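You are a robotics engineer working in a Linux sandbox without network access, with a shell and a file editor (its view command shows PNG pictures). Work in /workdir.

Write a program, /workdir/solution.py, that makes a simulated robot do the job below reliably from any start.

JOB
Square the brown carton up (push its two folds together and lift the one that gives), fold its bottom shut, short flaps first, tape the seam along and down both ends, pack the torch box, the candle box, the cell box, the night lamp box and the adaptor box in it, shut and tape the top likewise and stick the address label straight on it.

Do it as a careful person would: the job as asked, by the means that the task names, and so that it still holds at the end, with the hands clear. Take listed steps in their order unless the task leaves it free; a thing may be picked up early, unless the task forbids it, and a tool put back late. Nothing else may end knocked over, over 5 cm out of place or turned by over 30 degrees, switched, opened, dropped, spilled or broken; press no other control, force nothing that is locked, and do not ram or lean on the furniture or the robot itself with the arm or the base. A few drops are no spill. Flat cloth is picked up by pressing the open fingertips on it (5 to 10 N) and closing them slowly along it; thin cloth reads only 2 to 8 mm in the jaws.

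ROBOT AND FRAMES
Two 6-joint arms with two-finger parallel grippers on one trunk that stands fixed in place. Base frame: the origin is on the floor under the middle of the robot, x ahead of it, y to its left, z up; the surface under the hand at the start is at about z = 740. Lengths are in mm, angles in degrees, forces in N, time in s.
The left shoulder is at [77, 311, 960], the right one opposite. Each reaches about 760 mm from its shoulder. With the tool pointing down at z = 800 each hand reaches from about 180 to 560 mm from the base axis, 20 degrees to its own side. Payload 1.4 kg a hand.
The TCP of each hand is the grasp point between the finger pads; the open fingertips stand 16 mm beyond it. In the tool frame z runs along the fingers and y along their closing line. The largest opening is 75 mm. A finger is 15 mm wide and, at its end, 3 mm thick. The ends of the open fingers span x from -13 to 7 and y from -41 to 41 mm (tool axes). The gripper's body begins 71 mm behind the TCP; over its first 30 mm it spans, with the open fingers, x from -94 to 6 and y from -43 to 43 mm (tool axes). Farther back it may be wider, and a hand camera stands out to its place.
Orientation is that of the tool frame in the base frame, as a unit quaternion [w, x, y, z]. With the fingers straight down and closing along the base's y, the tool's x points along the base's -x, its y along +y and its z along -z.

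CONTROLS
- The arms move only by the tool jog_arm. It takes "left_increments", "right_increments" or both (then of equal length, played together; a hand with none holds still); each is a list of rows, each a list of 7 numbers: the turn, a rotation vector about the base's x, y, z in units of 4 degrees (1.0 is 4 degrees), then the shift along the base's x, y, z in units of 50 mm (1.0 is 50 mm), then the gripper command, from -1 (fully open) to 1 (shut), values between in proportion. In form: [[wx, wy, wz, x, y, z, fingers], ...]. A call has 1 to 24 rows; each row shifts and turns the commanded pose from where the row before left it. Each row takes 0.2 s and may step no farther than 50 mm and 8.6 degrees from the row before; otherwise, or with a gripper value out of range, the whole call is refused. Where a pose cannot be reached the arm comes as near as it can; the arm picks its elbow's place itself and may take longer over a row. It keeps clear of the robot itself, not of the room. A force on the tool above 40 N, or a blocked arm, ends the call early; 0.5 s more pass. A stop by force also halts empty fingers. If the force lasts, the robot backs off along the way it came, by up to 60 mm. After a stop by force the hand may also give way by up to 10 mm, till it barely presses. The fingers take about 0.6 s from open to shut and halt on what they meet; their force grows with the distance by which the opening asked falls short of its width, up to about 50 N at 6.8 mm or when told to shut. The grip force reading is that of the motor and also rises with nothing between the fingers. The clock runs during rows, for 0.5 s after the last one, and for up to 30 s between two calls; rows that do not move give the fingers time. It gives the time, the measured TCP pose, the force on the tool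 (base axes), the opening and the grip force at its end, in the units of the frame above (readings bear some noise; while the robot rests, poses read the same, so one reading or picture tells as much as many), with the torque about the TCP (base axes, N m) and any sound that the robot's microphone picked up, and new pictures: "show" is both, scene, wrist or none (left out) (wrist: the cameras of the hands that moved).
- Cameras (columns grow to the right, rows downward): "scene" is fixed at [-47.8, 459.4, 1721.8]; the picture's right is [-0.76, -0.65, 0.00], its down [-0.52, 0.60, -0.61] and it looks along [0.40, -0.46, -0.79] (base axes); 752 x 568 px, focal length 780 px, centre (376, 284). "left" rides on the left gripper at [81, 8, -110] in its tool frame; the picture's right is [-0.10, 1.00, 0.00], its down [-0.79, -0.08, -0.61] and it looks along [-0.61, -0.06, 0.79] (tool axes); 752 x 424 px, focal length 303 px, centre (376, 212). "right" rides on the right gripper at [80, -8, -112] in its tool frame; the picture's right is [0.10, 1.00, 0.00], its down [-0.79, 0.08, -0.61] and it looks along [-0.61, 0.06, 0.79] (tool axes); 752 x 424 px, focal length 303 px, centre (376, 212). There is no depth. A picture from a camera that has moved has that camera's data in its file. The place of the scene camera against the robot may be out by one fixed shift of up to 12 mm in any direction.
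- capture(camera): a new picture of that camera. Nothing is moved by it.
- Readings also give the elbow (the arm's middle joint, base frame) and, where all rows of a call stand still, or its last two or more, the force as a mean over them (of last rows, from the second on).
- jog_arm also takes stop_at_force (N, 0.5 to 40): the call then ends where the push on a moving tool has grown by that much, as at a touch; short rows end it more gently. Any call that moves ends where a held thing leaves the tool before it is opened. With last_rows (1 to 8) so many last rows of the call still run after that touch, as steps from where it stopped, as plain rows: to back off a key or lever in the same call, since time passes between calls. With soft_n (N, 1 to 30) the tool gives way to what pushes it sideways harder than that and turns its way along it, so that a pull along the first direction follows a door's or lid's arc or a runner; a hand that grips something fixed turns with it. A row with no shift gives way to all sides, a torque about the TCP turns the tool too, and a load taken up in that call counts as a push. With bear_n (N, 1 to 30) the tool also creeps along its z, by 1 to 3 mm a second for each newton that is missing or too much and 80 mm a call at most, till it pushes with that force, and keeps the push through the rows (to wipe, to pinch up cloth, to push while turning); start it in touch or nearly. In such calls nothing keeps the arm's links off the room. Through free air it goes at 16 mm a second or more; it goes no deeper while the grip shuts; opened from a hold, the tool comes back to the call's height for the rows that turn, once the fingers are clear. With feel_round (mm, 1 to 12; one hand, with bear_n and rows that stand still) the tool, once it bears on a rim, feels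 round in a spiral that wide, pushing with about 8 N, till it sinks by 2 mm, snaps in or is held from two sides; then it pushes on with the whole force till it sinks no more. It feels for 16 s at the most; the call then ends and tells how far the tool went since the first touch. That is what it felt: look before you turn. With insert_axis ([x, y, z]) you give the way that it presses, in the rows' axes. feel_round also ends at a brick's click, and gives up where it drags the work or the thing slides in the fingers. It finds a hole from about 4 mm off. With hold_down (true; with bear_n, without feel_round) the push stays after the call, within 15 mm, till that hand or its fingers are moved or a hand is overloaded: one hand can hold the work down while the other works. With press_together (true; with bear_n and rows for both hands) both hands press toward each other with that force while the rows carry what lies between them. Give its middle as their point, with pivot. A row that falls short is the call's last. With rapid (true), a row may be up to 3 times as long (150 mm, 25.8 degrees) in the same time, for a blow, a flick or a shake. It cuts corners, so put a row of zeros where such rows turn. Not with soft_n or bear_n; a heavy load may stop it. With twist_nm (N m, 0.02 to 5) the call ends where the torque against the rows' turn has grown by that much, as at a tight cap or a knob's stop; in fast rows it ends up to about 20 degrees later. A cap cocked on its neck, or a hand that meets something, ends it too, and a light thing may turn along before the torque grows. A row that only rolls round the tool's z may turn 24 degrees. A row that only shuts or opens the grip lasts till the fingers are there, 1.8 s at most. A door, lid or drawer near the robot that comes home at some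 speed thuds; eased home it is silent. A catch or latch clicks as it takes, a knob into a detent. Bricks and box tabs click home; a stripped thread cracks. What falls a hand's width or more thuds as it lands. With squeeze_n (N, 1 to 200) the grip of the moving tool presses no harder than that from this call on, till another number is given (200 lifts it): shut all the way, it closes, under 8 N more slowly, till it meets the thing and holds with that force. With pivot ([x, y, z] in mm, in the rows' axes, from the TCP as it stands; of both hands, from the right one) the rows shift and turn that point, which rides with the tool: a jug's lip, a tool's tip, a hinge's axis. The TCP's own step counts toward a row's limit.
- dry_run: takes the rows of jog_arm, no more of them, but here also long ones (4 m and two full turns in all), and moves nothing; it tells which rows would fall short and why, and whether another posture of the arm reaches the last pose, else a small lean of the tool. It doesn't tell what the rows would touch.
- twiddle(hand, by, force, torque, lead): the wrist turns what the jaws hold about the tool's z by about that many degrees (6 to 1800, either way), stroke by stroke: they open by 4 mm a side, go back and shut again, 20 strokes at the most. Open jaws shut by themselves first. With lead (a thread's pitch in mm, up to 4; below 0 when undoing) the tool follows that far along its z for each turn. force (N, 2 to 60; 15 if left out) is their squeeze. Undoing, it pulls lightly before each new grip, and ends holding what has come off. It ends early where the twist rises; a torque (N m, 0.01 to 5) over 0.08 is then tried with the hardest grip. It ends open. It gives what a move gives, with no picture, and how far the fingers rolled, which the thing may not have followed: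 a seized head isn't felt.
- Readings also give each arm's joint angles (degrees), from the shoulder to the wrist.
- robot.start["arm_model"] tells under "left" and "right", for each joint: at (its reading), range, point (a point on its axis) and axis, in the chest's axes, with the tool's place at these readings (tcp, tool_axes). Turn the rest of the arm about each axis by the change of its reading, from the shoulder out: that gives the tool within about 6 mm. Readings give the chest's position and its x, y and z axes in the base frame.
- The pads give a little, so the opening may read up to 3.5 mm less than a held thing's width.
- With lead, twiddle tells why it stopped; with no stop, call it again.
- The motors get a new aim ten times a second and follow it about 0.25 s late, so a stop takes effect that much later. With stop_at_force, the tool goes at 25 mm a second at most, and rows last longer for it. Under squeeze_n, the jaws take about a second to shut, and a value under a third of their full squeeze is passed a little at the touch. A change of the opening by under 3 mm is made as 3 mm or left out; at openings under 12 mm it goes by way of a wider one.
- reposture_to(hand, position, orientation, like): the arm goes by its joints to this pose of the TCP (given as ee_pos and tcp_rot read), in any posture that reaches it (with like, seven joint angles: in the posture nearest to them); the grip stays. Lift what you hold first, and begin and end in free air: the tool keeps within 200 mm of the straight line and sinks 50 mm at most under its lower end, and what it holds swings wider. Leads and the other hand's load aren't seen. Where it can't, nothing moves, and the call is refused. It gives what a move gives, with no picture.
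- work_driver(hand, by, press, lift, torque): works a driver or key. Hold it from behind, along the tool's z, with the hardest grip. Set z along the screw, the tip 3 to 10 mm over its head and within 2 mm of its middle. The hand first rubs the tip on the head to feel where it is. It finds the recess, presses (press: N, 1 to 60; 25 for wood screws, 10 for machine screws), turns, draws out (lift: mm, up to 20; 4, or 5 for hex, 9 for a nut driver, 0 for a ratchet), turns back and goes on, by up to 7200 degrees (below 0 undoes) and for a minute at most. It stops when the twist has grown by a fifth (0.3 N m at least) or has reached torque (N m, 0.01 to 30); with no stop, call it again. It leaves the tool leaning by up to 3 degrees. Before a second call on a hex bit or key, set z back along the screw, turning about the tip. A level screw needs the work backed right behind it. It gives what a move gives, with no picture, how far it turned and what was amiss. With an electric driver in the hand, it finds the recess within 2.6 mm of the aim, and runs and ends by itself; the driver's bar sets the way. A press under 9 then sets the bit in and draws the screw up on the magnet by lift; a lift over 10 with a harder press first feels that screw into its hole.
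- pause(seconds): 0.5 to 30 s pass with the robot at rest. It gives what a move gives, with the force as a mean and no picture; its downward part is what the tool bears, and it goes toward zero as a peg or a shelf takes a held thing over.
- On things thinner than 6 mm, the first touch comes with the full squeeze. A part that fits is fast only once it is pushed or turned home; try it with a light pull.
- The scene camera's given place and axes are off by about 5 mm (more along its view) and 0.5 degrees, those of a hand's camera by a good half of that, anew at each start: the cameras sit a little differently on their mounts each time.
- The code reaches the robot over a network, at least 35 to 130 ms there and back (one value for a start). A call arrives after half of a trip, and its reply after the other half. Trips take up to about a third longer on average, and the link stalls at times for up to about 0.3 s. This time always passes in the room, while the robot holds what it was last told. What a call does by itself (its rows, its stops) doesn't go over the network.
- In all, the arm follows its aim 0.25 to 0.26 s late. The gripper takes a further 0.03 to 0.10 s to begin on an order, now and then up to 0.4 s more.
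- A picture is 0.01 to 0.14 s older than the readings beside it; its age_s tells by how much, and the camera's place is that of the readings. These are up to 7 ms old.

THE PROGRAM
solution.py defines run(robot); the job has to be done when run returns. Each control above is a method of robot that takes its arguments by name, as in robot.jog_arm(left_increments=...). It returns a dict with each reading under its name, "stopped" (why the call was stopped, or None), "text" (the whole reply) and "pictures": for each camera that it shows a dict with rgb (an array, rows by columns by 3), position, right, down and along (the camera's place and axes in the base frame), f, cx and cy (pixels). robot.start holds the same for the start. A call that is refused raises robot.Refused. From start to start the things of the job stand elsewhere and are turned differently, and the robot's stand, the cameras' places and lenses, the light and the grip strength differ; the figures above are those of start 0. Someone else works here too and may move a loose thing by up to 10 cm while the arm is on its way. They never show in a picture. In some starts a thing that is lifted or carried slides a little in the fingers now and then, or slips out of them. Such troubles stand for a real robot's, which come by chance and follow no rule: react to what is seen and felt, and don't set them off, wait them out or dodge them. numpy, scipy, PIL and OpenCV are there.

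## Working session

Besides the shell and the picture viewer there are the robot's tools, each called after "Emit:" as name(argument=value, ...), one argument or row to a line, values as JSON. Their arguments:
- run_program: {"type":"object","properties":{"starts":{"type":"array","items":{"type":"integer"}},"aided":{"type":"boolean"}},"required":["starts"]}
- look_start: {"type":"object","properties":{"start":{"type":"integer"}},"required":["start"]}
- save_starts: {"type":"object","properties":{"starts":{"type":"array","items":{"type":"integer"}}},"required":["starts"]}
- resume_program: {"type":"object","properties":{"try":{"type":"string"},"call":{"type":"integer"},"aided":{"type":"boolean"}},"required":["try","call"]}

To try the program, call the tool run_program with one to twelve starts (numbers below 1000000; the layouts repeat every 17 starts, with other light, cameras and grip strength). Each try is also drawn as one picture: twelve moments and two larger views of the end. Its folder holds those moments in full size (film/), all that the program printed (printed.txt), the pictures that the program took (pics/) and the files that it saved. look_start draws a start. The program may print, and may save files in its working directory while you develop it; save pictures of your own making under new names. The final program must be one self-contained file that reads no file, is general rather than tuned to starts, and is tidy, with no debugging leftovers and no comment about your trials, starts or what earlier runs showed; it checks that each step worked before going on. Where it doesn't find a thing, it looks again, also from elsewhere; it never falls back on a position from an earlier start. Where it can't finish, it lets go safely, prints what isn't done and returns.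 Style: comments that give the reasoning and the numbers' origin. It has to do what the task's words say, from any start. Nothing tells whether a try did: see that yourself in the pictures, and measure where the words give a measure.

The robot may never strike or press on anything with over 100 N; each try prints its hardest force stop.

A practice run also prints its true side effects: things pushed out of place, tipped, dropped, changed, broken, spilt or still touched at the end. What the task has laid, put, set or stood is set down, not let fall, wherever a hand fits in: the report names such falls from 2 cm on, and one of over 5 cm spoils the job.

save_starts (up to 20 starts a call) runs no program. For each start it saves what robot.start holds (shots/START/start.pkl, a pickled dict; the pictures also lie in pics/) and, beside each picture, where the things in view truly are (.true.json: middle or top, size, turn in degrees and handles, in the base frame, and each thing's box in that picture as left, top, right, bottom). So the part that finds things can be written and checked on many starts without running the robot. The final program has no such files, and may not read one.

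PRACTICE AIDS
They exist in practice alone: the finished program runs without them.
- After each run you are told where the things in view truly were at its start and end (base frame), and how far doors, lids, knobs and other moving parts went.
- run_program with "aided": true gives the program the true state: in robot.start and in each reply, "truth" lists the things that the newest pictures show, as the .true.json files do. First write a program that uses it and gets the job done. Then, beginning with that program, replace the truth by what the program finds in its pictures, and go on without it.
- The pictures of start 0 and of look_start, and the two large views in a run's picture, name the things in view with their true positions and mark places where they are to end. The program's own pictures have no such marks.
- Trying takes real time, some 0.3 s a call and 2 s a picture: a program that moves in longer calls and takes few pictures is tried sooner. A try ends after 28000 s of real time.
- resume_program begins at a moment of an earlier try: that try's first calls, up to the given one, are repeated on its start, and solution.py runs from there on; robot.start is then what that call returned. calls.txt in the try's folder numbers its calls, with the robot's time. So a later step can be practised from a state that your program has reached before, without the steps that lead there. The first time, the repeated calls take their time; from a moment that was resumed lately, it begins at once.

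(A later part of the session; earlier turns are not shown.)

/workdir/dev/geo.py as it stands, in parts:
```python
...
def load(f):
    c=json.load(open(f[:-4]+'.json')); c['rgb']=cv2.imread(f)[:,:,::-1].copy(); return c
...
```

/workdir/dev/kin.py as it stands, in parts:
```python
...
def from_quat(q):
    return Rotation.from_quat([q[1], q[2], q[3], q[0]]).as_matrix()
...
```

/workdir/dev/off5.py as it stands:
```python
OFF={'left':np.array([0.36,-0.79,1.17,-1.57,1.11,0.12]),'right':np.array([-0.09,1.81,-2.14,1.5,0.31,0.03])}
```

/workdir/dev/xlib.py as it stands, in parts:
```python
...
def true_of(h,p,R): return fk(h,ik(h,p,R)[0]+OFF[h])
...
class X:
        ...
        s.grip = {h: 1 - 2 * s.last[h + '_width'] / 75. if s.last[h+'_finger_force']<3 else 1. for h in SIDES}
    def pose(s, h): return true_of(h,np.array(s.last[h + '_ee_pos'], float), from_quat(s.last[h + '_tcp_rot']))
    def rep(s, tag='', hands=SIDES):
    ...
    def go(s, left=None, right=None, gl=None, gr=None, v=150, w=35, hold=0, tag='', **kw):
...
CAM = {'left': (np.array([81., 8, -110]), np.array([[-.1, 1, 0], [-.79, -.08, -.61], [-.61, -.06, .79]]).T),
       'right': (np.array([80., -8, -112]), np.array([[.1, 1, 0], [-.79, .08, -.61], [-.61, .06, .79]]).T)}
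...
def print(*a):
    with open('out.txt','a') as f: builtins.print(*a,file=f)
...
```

View /tmp/m.png

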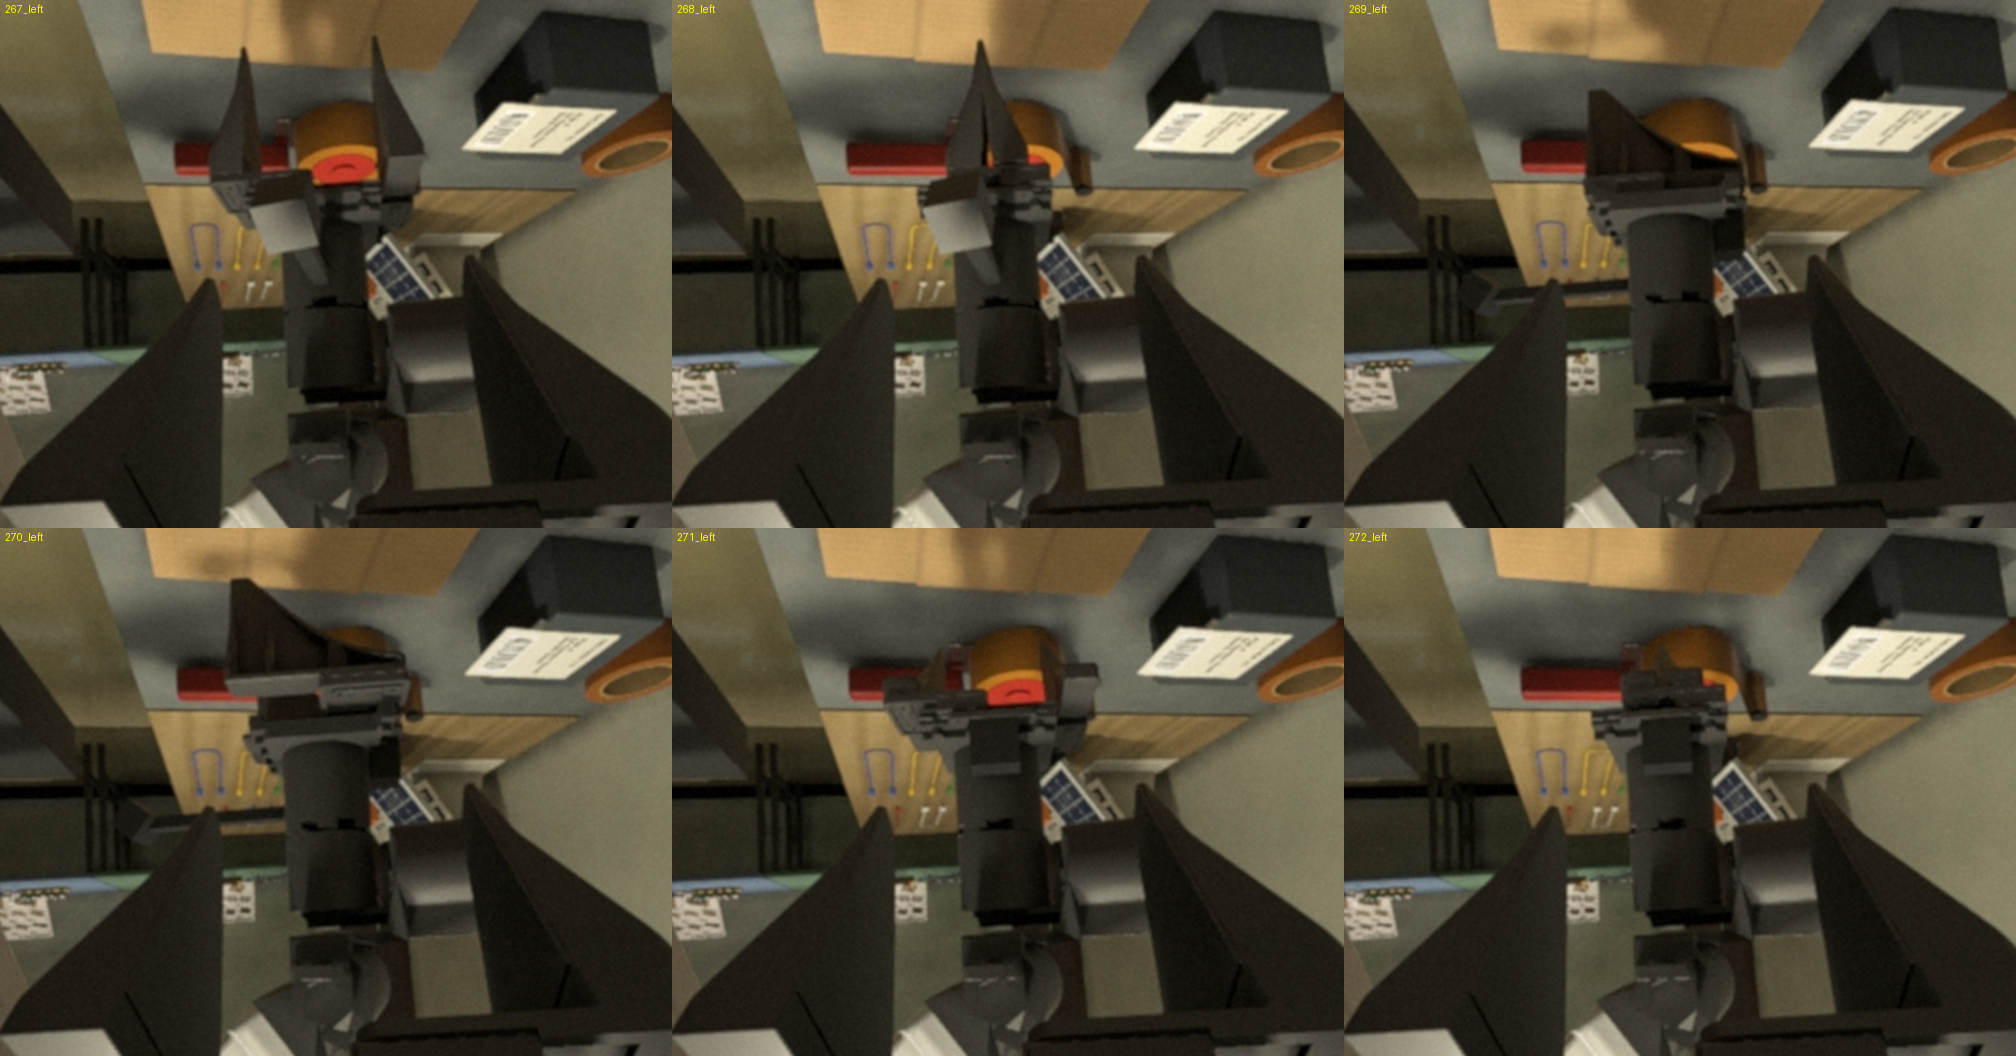

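```bash
cd /workdir; cat dev/geo.py | head -40; python3 - <<'E'
import sys,pickle,json,cv2;sys.path.insert(0,'dev')
exec(open('dev/kin.py').read());exec(open('dev/xlib.py').read());exec(open('dev/off5.py').read())
D='runs/022_start5/';L=pickle.load(open(D+'log.pkl','rb'))[-6:]
ims=[]
for k,ax,off in((2,0,0),(0,1,7),(1,1,7),(4,1,-44)):
    l=L[k];j=json.load(open(f'{D}pics/{267+k}_left.json'));im=cv2.imread(f'{D}pics/{267+k}_left.png')
    im=(255*(im/255.)**.6).astype(np.uint8)
    rd=lambda h:(np.array(l[h+'_ee_pos']),from_quat(l[h+'_tcp_rot']))
    pl,Rl=true_of('left',*rd('left'));pr,Rr=true_of('right',*rd('right'))
    c=pl+Rl@CAM['left'][0];C=Rl@CAM['left'][1]
    S=2.2;u,v=np.meshgrid(np.arange(-130,110,1/S) if ax==0 else np.arange(-100,100,1/S),np.arange(-290,30,1/S))
    P=np.stack([u,u*0+off,v] if ax==0 else [u*0+off,u,v],-1);Q=(pr+P@Rr.T-c)@C
    f=j.get('f',303);o=cv2.remap(im,(376+f*Q[...,0]/Q[...,2]).astype('f4'),(212+f*Q[...,1]/Q[...,2]).astype('f4'),cv2.INTER_CUBIC)
    for g in range(-280,110,20):
        X_=int((g-u[0,0])*S);Y=int((g+290)*S)
        if 0<=X_<o.shape[1]: o[::3,X_]=(0,255,255);cv2.putText(o,str(g),(X_-12,12),0,.38,(0,0,255))
        if 0<=Y<o.shape[0]: o[Y,::3]=(0,255,255);cv2.putText(o,str(g),(0,Y),0,.38,(0,0,255))
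    ims.append(o)
cv2.imwrite('/tmp/m.png',np.hstack(ims))
E
```

```text
import json,numpy as np,cv2
def load(f):
    c=json.load(open(f[:-4]+'.json')); c['rgb']=cv2.imread(f)[:,:,::-1].copy(); return c
def camR(c): return np.array([c['right'],c['down'],c['along']]).T
def proj(c,P):
    q=(np.asarray(P,float)-c['position'])@camR(c); return q[...,:2]/q[...,2:]*c['f']+[c['cx'],c['cy']]
def hit(c,uv,z):
    d=camR(c)@[(uv[0]-c['cx'])/c['f'],(uv[1]-c['cy'])/c['f'],1]; return np.array(c['position'])+d*(z-c['position'][2])/d[2]
def ortho(c,o,ax,ay,rx_,ry_,s=3):
    a,b=np.meshgrid(np.arange(rx_[0],rx_[1],1/s),np.arange(ry_[0],ry_[1],1/s))
    uv=proj(c,np.array(o)+a[...,None]*ax+b[...,None]*ay).astype(np.float32)-.5
    im=cv2.remap(c['rgb'],uv[...,0],uv[...,1],cv2.INTER_CUBIC)
    for v in range(-1000,1000,20):
        for w in range(-1000,1000,20):
            cv2.circle(im,(int((v-rx_[0])*s),int((w-ry_[0])*s)),3 if v%100==0 and w%100==0 else 1,(0,255,255),-1)
    return im
```

View /tmp/m.png

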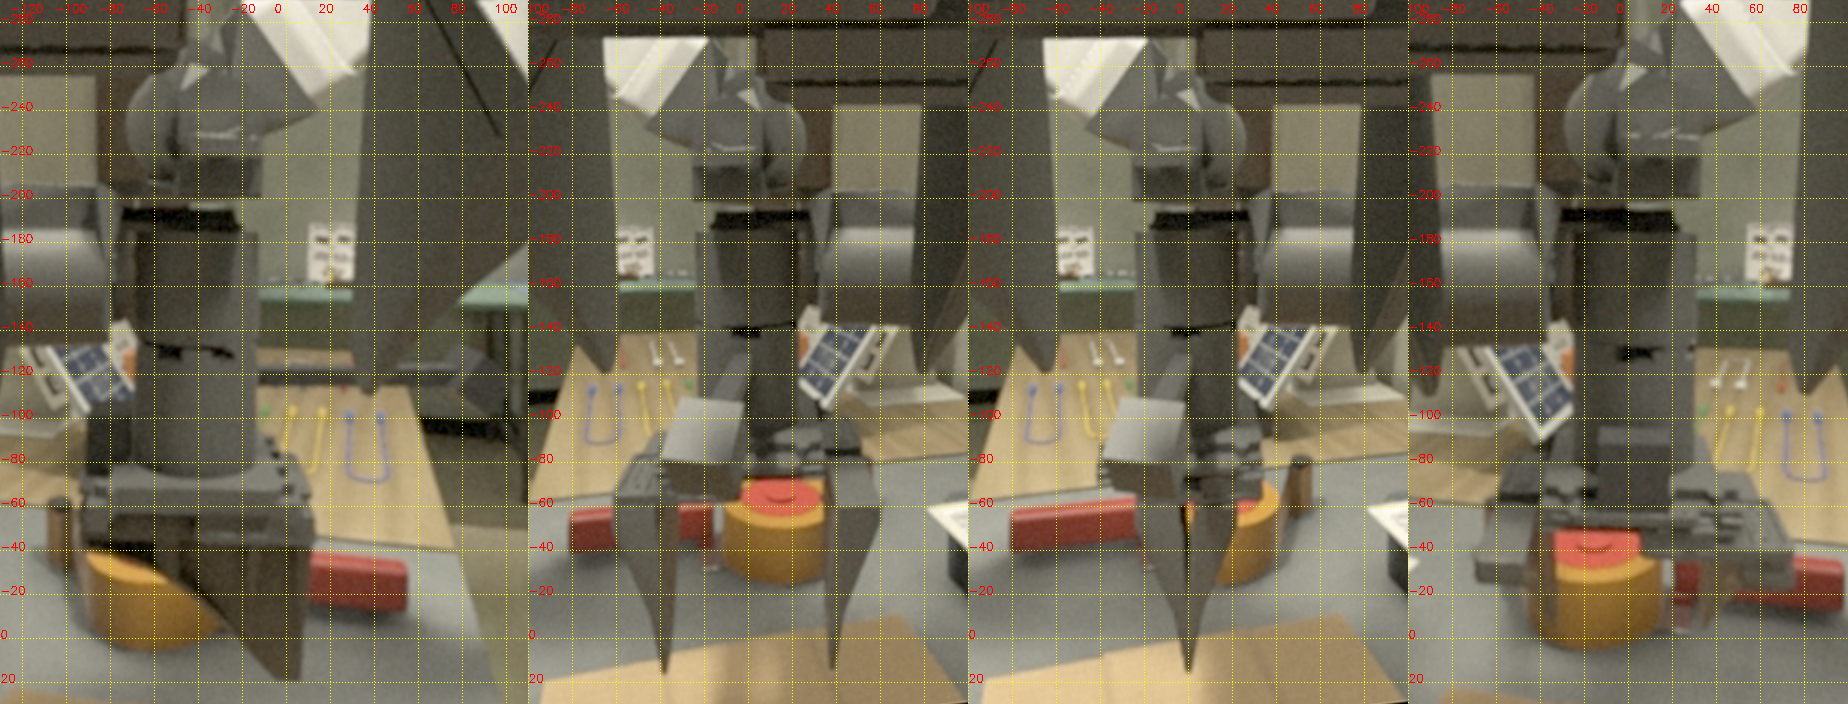

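```bash
mkdir -p /workdir/src; cd /workdir; cat > src/a_geometry.py <<'E'
import cv2
import numpy as np
from scipy import ndimage, optimize
from scipy.spatial.transform import Rotation

# ---------------------------------------------------------------------------------------------
# Geometry. A pose is a 4 x 4 matrix; lengths are in mm and angles in degrees. All functions
# take stacks of their arguments too, so that many candidate moves are judged in one go.
# ---------------------------------------------------------------------------------------------


def vec(*parts):
    return np.stack(np.broadcast_arrays(*parts), -1).astype(float)


def norm(v):
    return np.linalg.norm(v, axis=-1)


def unit(v):
    v = np.asarray(v, float)
    return v / np.maximum(norm(v), 1e-9)[..., None]


def sin(angle):
    return np.sin(np.radians(angle))


def cos(angle):
    return np.cos(np.radians(angle))


def atan2(y, x):
    return np.degrees(np.arctan2(y, x))


def wrap(angle, period=360):
    return (angle + period / 2) % period - period / 2


def shift(*offset):
    offset = vec(*offset) if len(offset) == 3 else np.asarray(offset[0], float)
    pose = np.tile(np.eye(4), offset.shape[:-1] + (1, 1))
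    pose[..., :3, 3] = offset
    return pose


def _turn(angle, i, j):
    pose = np.tile(np.eye(4), np.shape(angle) + (1, 1))
    pose[..., i, i] = pose[..., j, j] = cos(angle)
    pose[..., j, i] = sin(angle)
    pose[..., i, j] = -pose[..., j, i]
    return pose


def rx(angle):
    return _turn(angle, 1, 2)


def ry(angle):
    return _turn(angle, 2, 0)


def rz(angle):
    return _turn(angle, 0, 1)


def twist(motion):
    """The pose made of a shift (three numbers) and a rotation vector (three more)."""
    pose = shift(motion[:3])
    pose[:3, :3] = cv2.Rodrigues(np.radians(np.asarray(motion[3:6], float)))[0]
    return pose


def rotation_vector(pose):
    return Rotation.from_matrix(pose[..., :3, :3]).as_rotvec(degrees=True)


def inverse(pose):
    return np.linalg.inv(pose)


def origin(pose):
    return pose[..., :3, 3]


def heading(pose):
    return atan2(pose[..., 1, 0], pose[..., 0, 0])


def rotate(pose, v):
    return (pose[..., :3, :3] @ np.asarray(v, float)[..., None])[..., 0]


def place(pose, point):
    return rotate(pose, point) + origin(pose)


def place_all(pose, points):
    """Each of the points (n x 3) under each of the poses."""
    return points @ np.swapaxes(pose[..., :3, :3], -1, -2) + origin(pose)[..., None, :]


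def search(merit, low, high, samples=400, rounds=7):
    """The row of numbers between low and high with the greatest merit, and that merit.

    Rows are drawn at random, then ever closer round the best so far."""
    rng = np.random.default_rng(0)
    low, high = np.array(low, float), np.array(high, float)
    rows = rng.uniform(low, high, (samples, len(low)))
    merits = merit(rows)
    for k in range(rounds):
        best = np.argsort(-merits)[:max(3, 16 - 2 * k)]
        spread = (high - low) * 0.12 * 0.68 ** k
        new = rows[rng.choice(best, 80)] + rng.normal(size=(80, len(low))) * spread
        new = np.clip(new, low, high)
        rows, merits = np.vstack([rows[best], new]), np.r_[merits[best], merit(new)]
    return rows[np.argmax(merits)], merits.max()


E
cat > src/b_arm.py <<'E'
# ---------------------------------------------------------------------------------------------
# The arms. Link lengths and ranges are those of robot.start["arm_model"]; its third joint never
# moves and is left out. The elbow stops at about 20 degrees, short of its listed range.
# ---------------------------------------------------------------------------------------------

HANDS = ("left", "right")
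OTHER = {"left": "right", "right": "left"}
MIRROR = {"left": -1.0, "right": 1.0}
ARM_BASE = {"left": vec(60, 300, 960), "right": vec(60, -300, 960)}
JOINT_LOW = vec(-148, -88, 20, -88, 2, -118)
JOINT_HIGH = vec(173, 118, 165, 88, 178, 118)
FLANGE = ry(90) @ shift(44, 0, 166.3)       # from the wrist's centre to the TCP
STIFFNESS = vec(80, 80, 80, 10, 10, 10)     # N m per radian: reported force over the joints' lag
DOWN = ry(180)                              # fingers down, camera on the robot's side
TIP = 16.0                                  # the fingertips lie this far beyond the TCP
FULL_OPENING = 75.0


def links(hand, q):
    """The frame after each of the six joints."""
    q, s = np.moveaxis(np.asarray(q, float), -1, 0), MIRROR[hand]
    frames = [shift(ARM_BASE[hand]) @ rz(s * q[0])]
    for step in (shift(20, 0, 0) @ ry(q[1]), shift(0, 0, 264) @ ry(q[2] - 90),
                 shift(245, 0, 60) @ ry(q[3]), shift(74, 0, 0) @ rz(s * (90 - q[4])), rx(s * q[5])):
        frames.append(frames[-1] @ step)
    return frames


def tool_pose(hand, q):
    return links(hand, q)[-1] @ FLANGE


def joints(hand, tool):
    """Joint angles for a tool pose, and the degrees left to the nearest limit (< 0: no reach)."""
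    s, wrist = MIRROR[hand], tool @ inverse(FLANGE)
    x, y, z = np.moveaxis(origin(wrist) - ARM_BASE[hand], -1, 0)
    azimuth = atan2(y, x)
    m = rz(-azimuth) @ wrist
    yaw = np.degrees(np.arcsin(np.clip(m[..., 1, 0], -1, 1)))
    pitch = wrap(atan2(-m[..., 2, 0], m[..., 0, 0]) - 60) + 60
    roll = atan2(-m[..., 1, 2], m[..., 1, 1])
    out, up = np.hypot(x, y) - 20 - 74 * cos(pitch), z + 74 * sin(pitch)
    upper, fore, span = 264.0, np.hypot(245, 60), np.hypot(out, up)
    bend = np.degrees(np.arccos(np.clip((span**2 - upper**2 - fore**2) / (2 * upper * fore), -1, 1)))
    shoulder = atan2(out, up) - atan2(fore * sin(bend), upper + fore * cos(bend))
    elbow = bend + atan2(60, 245)
    q = vec(s * azimuth, shoulder, elbow, pitch + 90 - shoulder - elbow, 90 - s * yaw, s * roll)
    spare = np.minimum(q - JOINT_LOW, JOINT_HIGH - q).min(-1)
    return q, spare - np.maximum(0, span - upper - fore) / 3


def give(hand, q, force, at):
    """How far the command has to lead the joints for the tool point `at` to push with `force`."""
    s, frames = MIRROR[hand], links(hand, q)
    point = place(frames[-1] @ FLANGE, at)
    axes = ((2, s), (1, 1), (1, 1), (1, 1), (2, -s), (0, s))
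    torque = [sign * (np.cross(f[..., :3, axis], point - origin(f)) * force).sum(-1) / 1000
              for f, (axis, sign) in zip(frames, axes)]
    return np.degrees(vec(*torque) / STIFFNESS)


def _row(start, end, count):
    return np.linspace(start, end, count)


# Balls (x, y, z, radius) that fill the hand, measured in pictures of one hand taken by the other.
# A finger is a wedge, straight on the camera's side; its y counts from its inner face.
FINGER = np.vstack([_row((7 - r, y, z, r), (back, y, z, r), count) for z, y, r, back, count in (
    (13.5, 1, 2.5, -5, 3), (7, 1.5, 3, -10, 3), (0, 2, 3.5, -15, 4), (-8, 3, 4, -21, 4),
    (-18, 4.5, 5.5, -29, 4), (-30, 6.5, 7, -40, 4), (-44, 9, 9.5, -62, 5), (-60, 11, 12, -81, 5))])
PALM = np.vstack(
    [_row((x, -33, -79, 11), (x, 33, -79, 11), 4) for x in (-84, -44, -4)]      # finger rails
    + [_row((-44, 0, -105, 31), (-44, 0, -166, 31), 3), [(-78, 0, -95, 17)],    # motors
       _row((-6, 0, -122, 8), (64, 0, -120, 8), 6), [(86, 0, -117, 21)]])       # stalk and camera
ARM = ((1, _row((0, 0, 90, 35), (0, 0, 264, 45), 4)),                           # (link, its balls)
       (2, _row((40, 0, 50, 36), (245, 0, 60, 36), 6)),
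       (3, np.array([(74, 0, 55, 38), (35, 0, 35, 28)], float)))


def hand_balls(opening):
    finger = FINGER + [0, opening / 2, 0, 0]
    return np.vstack([finger, finger * [1, -1, 1, 1], PALM])


def move_balls(pose, balls):
    centres = place_all(pose, balls[:, :3])
    return np.concatenate([centres, np.broadcast_to(balls[:, 3:], centres.shape[:-1] + (1,))], -1)


def arm_balls(hand, q, opening, load=None):
    """The balls of fingers, palm, arm and whatever it carries, in this order, in the base frame."""
    frames = links(hand, q)
    tool = frames[-1] @ FLANGE
    parts = [move_balls(tool, hand_balls(opening))] + [move_balls(frames[i], b) for i, b in ARM]
    return np.concatenate(parts + ([] if load is None else [move_balls(tool, load)]), -2)


def gaps(balls, blocks):
    """For each ball, its distance from the nearest block. A block is (pose, half sizes)."""
    centres, nearest = balls[..., :3].astype(np.float32), np.float32(500)
    for pose, half in blocks:
        pose = pose.astype(np.float32)
        d = np.abs((centres - origin(pose)[..., None, :]) @ pose[..., :3, :3]) - np.float32(half)
        x, y, z = np.moveaxis(d, -1, 0)
        outside = np.sqrt(np.maximum(x, 0) ** 2 + np.maximum(y, 0) ** 2 + np.maximum(z, 0) ** 2)
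        nearest = np.minimum(nearest, outside + np.minimum(np.maximum(np.maximum(x, y), z), 0))
    return nearest - balls[..., 3]


def gap_between(a, b):
    """The distance between two sets of balls."""
    a, b = a.astype(np.float32), b.astype(np.float32)
    pa, pb = a[..., :3], b[..., :3]
    square = ((pa**2).sum(-1)[..., :, None] + (pb**2).sum(-1)[..., None, :]
              - 2 * pa @ np.swapaxes(pb, -1, -2))
    return (np.sqrt(np.abs(square)) - a[..., :, None, 3] - b[..., None, :, 3]).min((-1, -2))


E
cat > dev/lib.py <<'E'
import glob
for f in sorted(glob.glob('/workdir/src/[a-y]_*.py')): exec(compile(open(f).read(),f,'exec'))
np.set_printoptions(precision=1,suppress=True,linewidth=170)
E
python3 - <<'E'
exec(open('dev/lib.py').read())
import pickle
o=pickle.load(open('runs/022_start5/dry.pkl','rb'))
T=np.array([shift(p) for p,R,t in o]);T[:,:3,:3]=[R for p,R,t in o];ok=np.array(['every' in t for *_,t in o])
q,m=joints('right',T);print(np.abs(tool_pose('right',q)-T).max())
B=arm_balls('right',q,75);res=[]
for X in range(120,200,5):
  for Z in range(870,930,5):
    for zb in (700,800,850):
      g=gaps(B,[(shift(0,0,(Z+zb)/2),(X,450,(Z-zb)/2)),(shift(60,-300,930),(45,45,60))]).min(-1);res.append((((g>0)!=ok).sum(),X,Z,zb))
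print(sorted(res)[:8]);_,X,Z,zb=min(res)
G=gaps(B,[(shift(0,0,(Z+zb)/2),(X,450,(Z-zb)/2)),(shift(60,-300,930),(45,45,60))]);g=G.min(-1)
for i in np.where((g>0)!=ok)[0]: print(ok[i],round(g[i]),G[i].argmin(),q[i],origin(T[i]),o[i][2][80:115])
E
```

```text
3.410605131648481e-13
[(np.int64(32), 160, 870, 700), (np.int64(32), 160, 870, 800), (np.int64(32), 160, 870, 850), (np.int64(33), 165, 870, 700), (np.int64(33), 165, 870, 800), (np.int64(34), 165, 870, 850), (np.int64(35), 170, 870, 700), (np.int64(35), 170, 870, 800)]
False 7 31 [101.7   7.6 141.7 -12.9 143.5 -74.6] [151.   44.6 933.2] short by 34.0 mm and 15.0 degrees; 
True -14 86 [-28.7  -2.7 160.2   8.2  84.3  23.3] [ 231.1 -354.9  780. ] 
True -8 86 [55.5 44.  98.2 22.9 69.2 32.4] [231.6  93.3 769.5] 
False 25 87 [-73.6   2.7 139.1  36.   77.7   6. ] [ 153.7 -476.9  831. ] short by 91.0 mm and 19.0 degrees; 
True -3 87 [ 18.3 -46.4 157.8  21.3  25.  -20.6] [ 173.3 -110.6  970.9] 
True -2 86 [ 90.3 -19.8 164.9 -13.8 153.1  82.7] [187.3 -42.  913.1] 
False 5 31 [  44.    41.3  142.2  -44.2   26.8 -108. ] [237.   51.1 777.9] short by 68.0 mm and 36.0 degrees; 
True 0 31 [ 40.2   5.1 142.2  32.8  90.  -90.6] [ 261.5 -187.4  809. ] 
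False 7 87 [-55.6 -36.9 141.7  73.8  67.1  -4.8] [ 153.2 -327.5  936.9] short by 54.0 mm and 11.0 degrees; 
True -16 87 [ 23.6 -58.3 154.6  52.1 105.9  63.3] [ 206.9 -244.3  913. ] 
True -13 86 [ 66.3  37.5 101.9  28.8 116.7  15.8] [275.4  32.3 790.5] 
False 7 86 [ -3.4   9.9 141.4  66.5  36.4 -11.6] [ 158.7 -177.2  918.2] short by 32.0 mm and 9.0 degrees; n
False 25 87 [101.2  -0.4 120.   62.7 144.6  22.2] [142.2 -66.7 973. ] short by 9.0 mm and 3.0 degrees; no
True -4 87 [-18.  -47.6 145.2  41.2 116.5 -28.9] [ 209.6 -446.6  979.2] 
True -4 86 [-12.9  11.4 148.6  23.9  87.5 -51.3] [ 218.1 -363.9  769.9] 
True -6 87 [  54.2  -48.9  140.4   69.2   82.7 -101.4] [ 169.2 -185.8  959.5] 
False 1 31 [ 70.1  58.2  59.3  55.9  88.  -37.5] [244.2 146.7 795.8] short by 10.0 mm and 3.0 degrees; n
True -21 87 [-52.7 -61.2 160.9  35.7  84.6  37.8] [ 204.  -418.6  911.4] 
True -9 86 [-33.5 -15.6 137.1  76.   27.2 -63.8] [ 227.7 -255.2  966.9] 
False 3 78 [ 63.1  40.2 144.4 -63.6 135.8  32.5] [327.7  -0.1 774.2] short by 3.0 mm and 1.0 degrees; no
False 0 86 [-41.5 -20.6 146.3  42.9 106.5 -10.5] [ 146.8 -449.9  877.6] short by 102.0 mm and 12.0 degrees;
True -23 87 [ 27.9 -65.8 167.3  19.9 106.4 -28.7] [ 273.  -263.3  926.9] 
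True -2 50 [ -7.2 -32.3 157.8  39.2 101.   49.6] [ 208.8 -317.6  847.1] 
False 2 27 [ 62.2  27.2 146.5 -43.4  86.2 -11.9] [236.9  39.9 769.7] short by 13.0 mm and 3.0 degrees; n
True -6 34 [-67.2 -11.5 137.9  50.   85.1  56. ] [ 180.5 -455.6  883.9] 
True -11 87 [ 60.8 -52.8 165.9  27.8  95.9 -95.9] [ 215.4 -145.9  899.3] 
True -3 87 [-22.7 -46.5 144.5  64.5  51.6 -94.1] [ 226.7 -295.   946.9] 
True -9 2 [ 73.5  21.5 103.   59.9  97.9  -4.3] [167.5 -29.  882.2] 
True -7 86 [ 62.4  36.4 111.5   8.1 100.9 108. ] [268.8 120.8 778.1] 
False 7 86 [ 63.3 -32.9 136.3  76.  143.9  61. ] [ 209.1 -252.3  979.9] short by 12.0 mm and 2.0 degrees; n
False 3 86 [-39.6 -34.2 142.   63.3  64.1  -9.7] [ 191.1 -322.8  929.7] short by 60.0 mm and 9.0 degrees; n
True -7 87 [-20.1 -49.5 153.5  33.3  97.6  45. ] [ 263.4 -365.1  930.6] 
```

```bash
cd /workdir && ls && ls dev src && ls runs | tail -30
```

```text
dev
pics
runs
shots
solution.py
src
start0
dev:
cal1.py
cal2.py
cal3.py
cal3b.py
e1.py
e10.py
e11.py
e12.py
e13.py
e14.py
e15.py
e16.py
e17.py
e2.py
e3.py
e4.py
e5.py
e6.py
e7.py
e8.py
e9.py
fake.py
geo.py
kin.py
last.sh
lay.py
lib.py
mk.sh
mont.py
off5.py
tapesearch.py
xlib.py

src:
a_geometry.py
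b_arm.py
002_start6
003_start6
004_start6
005_start5
005_start6
005_start9
006_start6
007_start6
008_start6
009_start5
010_start5
011_start5
012_start5
013_start5
014_start5
015_start5
016_start5
017_start5
018_start5
019_start5
020_start5
021_start5
022_start5
```

```bash
cd /workdir && cat src/a_geometry.py src/b_arm.py dev/lib.py
```

```text
import cv2
import numpy as np
from scipy import ndimage, optimize
from scipy.spatial.transform import Rotation

# ---------------------------------------------------------------------------------------------
# Geometry. A pose is a 4 x 4 matrix; lengths are in mm and angles in degrees. All functions
# take stacks of their arguments too, so that many candidate moves are judged in one go.
# ---------------------------------------------------------------------------------------------


def vec(*parts):
    return np.stack(np.broadcast_arrays(*parts), -1).astype(float)


def norm(v):
    return np.linalg.norm(v, axis=-1)


def unit(v):
    v = np.asarray(v, float)
    return v / np.maximum(norm(v), 1e-9)[..., None]


def sin(angle):
    return np.sin(np.radians(angle))


def cos(angle):
    return np.cos(np.radians(angle))


def atan2(y, x):
    return np.degrees(np.arctan2(y, x))


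def wrap(angle, period=360):
    return (angle + period / 2) % period - period / 2


def shift(*offset):
    offset = vec(*offset) if len(offset) == 3 else np.asarray(offset[0], float)
    pose = np.tile(np.eye(4), offset.shape[:-1] + (1, 1))
    pose[..., :3, 3] = offset
    return pose


def _turn(angle, i, j):
    pose = np.tile(np.eye(4), np.shape(angle) + (1, 1))
    pose[..., i, i] = pose[..., j, j] = cos(angle)
    pose[..., j, i] = sin(angle)
    pose[..., i, j] = -pose[..., j, i]
    return pose


def rx(angle):
    return _turn(angle, 1, 2)


def ry(angle):
    return _turn(angle, 2, 0)


def rz(angle):
    return _turn(angle, 0, 1)


def twist(motion):
    """The pose made of a shift (three numbers) and a rotation vector (three more)."""
    pose = shift(motion[:3])
    pose[:3, :3] = cv2.Rodrigues(np.radians(np.asarray(motion[3:6], float)))[0]
    return pose


def rotation_vector(pose):
    return Rotation.from_matrix(pose[..., :3, :3]).as_rotvec(degrees=True)


def inverse(pose):
    return np.linalg.inv(pose)


def origin(pose):
    return pose[..., :3, 3]


def heading(pose):
    return atan2(pose[..., 1, 0], pose[..., 0, 0])


def rotate(pose, v):
    return (pose[..., :3, :3] @ np.asarray(v, float)[..., None])[..., 0]


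def place(pose, point):
    return rotate(pose, point) + origin(pose)


def place_all(pose, points):
    """Each of the points (n x 3) under each of the poses."""
    return points @ np.swapaxes(pose[..., :3, :3], -1, -2) + origin(pose)[..., None, :]


def search(merit, low, high, samples=400, rounds=7):
    """The row of numbers between low and high with the greatest merit, and that merit.

    Rows are drawn at random, then ever closer round the best so far."""
    rng = np.random.default_rng(0)
    low, high = np.array(low, float), np.array(high, float)
    rows = rng.uniform(low, high, (samples, len(low)))
    merits = merit(rows)
    for k in range(rounds):
        best = np.argsort(-merits)[:max(3, 16 - 2 * k)]
        spread = (high - low) * 0.12 * 0.68 ** k
        new = rows[rng.choice(best, 80)] + rng.normal(size=(80, len(low))) * spread
        new = np.clip(new, low, high)
        rows, merits = np.vstack([rows[best], new]), np.r_[merits[best], merit(new)]
    return rows[np.argmax(merits)], merits.max()


# ---------------------------------------------------------------------------------------------
# The arms. Link lengths and ranges are those of robot.start["arm_model"]; its third joint never
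# moves and is left out. The elbow stops at about 20 degrees, short of its listed range.
# ---------------------------------------------------------------------------------------------

HANDS = ("left", "right")
OTHER = {"left": "right", "right": "left"}
MIRROR = {"left": -1.0, "right": 1.0}
ARM_BASE = {"left": vec(60, 300, 960), "right": vec(60, -300, 960)}
JOINT_LOW = vec(-148, -88, 20, -88, 2, -118)
JOINT_HIGH = vec(173, 118, 165, 88, 178, 118)
FLANGE = ry(90) @ shift(44, 0, 166.3)       # from the wrist's centre to the TCP
STIFFNESS = vec(80, 80, 80, 10, 10, 10)     # N m per radian: reported force over the joints' lag
DOWN = ry(180)                              # fingers down, camera on the robot's side
TIP = 16.0                                  # the fingertips lie this far beyond the TCP
FULL_OPENING = 75.0


def links(hand, q):
    """The frame after each of the six joints."""
    q, s = np.moveaxis(np.asarray(q, float), -1, 0), MIRROR[hand]
    frames = [shift(ARM_BASE[hand]) @ rz(s * q[0])]
    for step in (shift(20, 0, 0) @ ry(q[1]), shift(0, 0, 264) @ ry(q[2] - 90),
                 shift(245, 0, 60) @ ry(q[3]), shift(74, 0, 0) @ rz(s * (90 - q[4])), rx(s * q[5])):
        frames.append(frames[-1] @ step)
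    return frames


def tool_pose(hand, q):
    return links(hand, q)[-1] @ FLANGE


def joints(hand, tool):
    """Joint angles for a tool pose, and the degrees left to the nearest limit (< 0: no reach)."""
    s, wrist = MIRROR[hand], tool @ inverse(FLANGE)
    x, y, z = np.moveaxis(origin(wrist) - ARM_BASE[hand], -1, 0)
    azimuth = atan2(y, x)
    m = rz(-azimuth) @ wrist
    yaw = np.degrees(np.arcsin(np.clip(m[..., 1, 0], -1, 1)))
    pitch = wrap(atan2(-m[..., 2, 0], m[..., 0, 0]) - 60) + 60
    roll = atan2(-m[..., 1, 2], m[..., 1, 1])
    out, up = np.hypot(x, y) - 20 - 74 * cos(pitch), z + 74 * sin(pitch)
    upper, fore, span = 264.0, np.hypot(245, 60), np.hypot(out, up)
    bend = np.degrees(np.arccos(np.clip((span**2 - upper**2 - fore**2) / (2 * upper * fore), -1, 1)))
    shoulder = atan2(out, up) - atan2(fore * sin(bend), upper + fore * cos(bend))
    elbow = bend + atan2(60, 245)
    q = vec(s * azimuth, shoulder, elbow, pitch + 90 - shoulder - elbow, 90 - s * yaw, s * roll)
    spare = np.minimum(q - JOINT_LOW, JOINT_HIGH - q).min(-1)
    return q, spare - np.maximum(0, span - upper - fore) / 3


def give(hand, q, force, at):
    """How far the command has to lead the joints for the tool point `at` to push with `force`."""
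    s, frames = MIRROR[hand], links(hand, q)
    point = place(frames[-1] @ FLANGE, at)
    axes = ((2, s), (1, 1), (1, 1), (1, 1), (2, -s), (0, s))
    torque = [sign * (np.cross(f[..., :3, axis], point - origin(f)) * force).sum(-1) / 1000
              for f, (axis, sign) in zip(frames, axes)]
    return np.degrees(vec(*torque) / STIFFNESS)


def _row(start, end, count):
    return np.linspace(start, end, count)


# Balls (x, y, z, radius) that fill the hand, measured in pictures of one hand taken by the other.
# A finger is a wedge, straight on the camera's side; its y counts from its inner face.
FINGER = np.vstack([_row((7 - r, y, z, r), (back, y, z, r), count) for z, y, r, back, count in (
    (13.5, 1, 2.5, -5, 3), (7, 1.5, 3, -10, 3), (0, 2, 3.5, -15, 4), (-8, 3, 4, -21, 4),
    (-18, 4.5, 5.5, -29, 4), (-30, 6.5, 7, -40, 4), (-44, 9, 9.5, -62, 5), (-60, 11, 12, -81, 5))])
PALM = np.vstack(
    [_row((x, -33, -79, 11), (x, 33, -79, 11), 4) for x in (-84, -44, -4)]      # finger rails
    + [_row((-44, 0, -105, 31), (-44, 0, -166, 31), 3), [(-78, 0, -95, 17)],    # motors
       _row((-6, 0, -122, 8), (64, 0, -120, 8), 6), [(86, 0, -117, 21)]])       # stalk and camera
ARM = ((1, _row((0, 0, 90, 35), (0, 0, 264, 45), 4)),                           # (link, its balls)
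       (2, _row((40, 0, 50, 36), (245, 0, 60, 36), 6)),
       (3, np.array([(74, 0, 55, 38), (35, 0, 35, 28)], float)))


def hand_balls(opening):
    finger = FINGER + [0, opening / 2, 0, 0]
    return np.vstack([finger, finger * [1, -1, 1, 1], PALM])


def move_balls(pose, balls):
    centres = place_all(pose, balls[:, :3])
    return np.concatenate([centres, np.broadcast_to(balls[:, 3:], centres.shape[:-1] + (1,))], -1)


def arm_balls(hand, q, opening, load=None):
    """The balls of fingers, palm, arm and whatever it carries, in this order, in the base frame."""
    frames = links(hand, q)
    tool = frames[-1] @ FLANGE
    parts = [move_balls(tool, hand_balls(opening))] + [move_balls(frames[i], b) for i, b in ARM]
    return np.concatenate(parts + ([] if load is None else [move_balls(tool, load)]), -2)


def gaps(balls, blocks):
    """For each ball, its distance from the nearest block. A block is (pose, half sizes)."""
    centres, nearest = balls[..., :3].astype(np.float32), np.float32(500)
    for pose, half in blocks:
        pose = pose.astype(np.float32)
        d = np.abs((centres - origin(pose)[..., None, :]) @ pose[..., :3, :3]) - np.float32(half)
        x, y, z = np.moveaxis(d, -1, 0)
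        outside = np.sqrt(np.maximum(x, 0) ** 2 + np.maximum(y, 0) ** 2 + np.maximum(z, 0) ** 2)
        nearest = np.minimum(nearest, outside + np.minimum(np.maximum(np.maximum(x, y), z), 0))
    return nearest - balls[..., 3]


def gap_between(a, b):
    """The distance between two sets of balls."""
    a, b = a.astype(np.float32), b.astype(np.float32)
    pa, pb = a[..., :3], b[..., :3]
    square = ((pa**2).sum(-1)[..., :, None] + (pb**2).sum(-1)[..., None, :]
              - 2 * pa @ np.swapaxes(pb, -1, -2))
    return (np.sqrt(np.abs(square)) - a[..., :, None, 3] - b[..., None, :, 3]).min((-1, -2))


import glob
for f in sorted(glob.glob('/workdir/src/[a-y]_*.py')): exec(compile(open(f).read(),f,'exec'))
np.set_printoptions(precision=1,suppress=True,linewidth=170)
```

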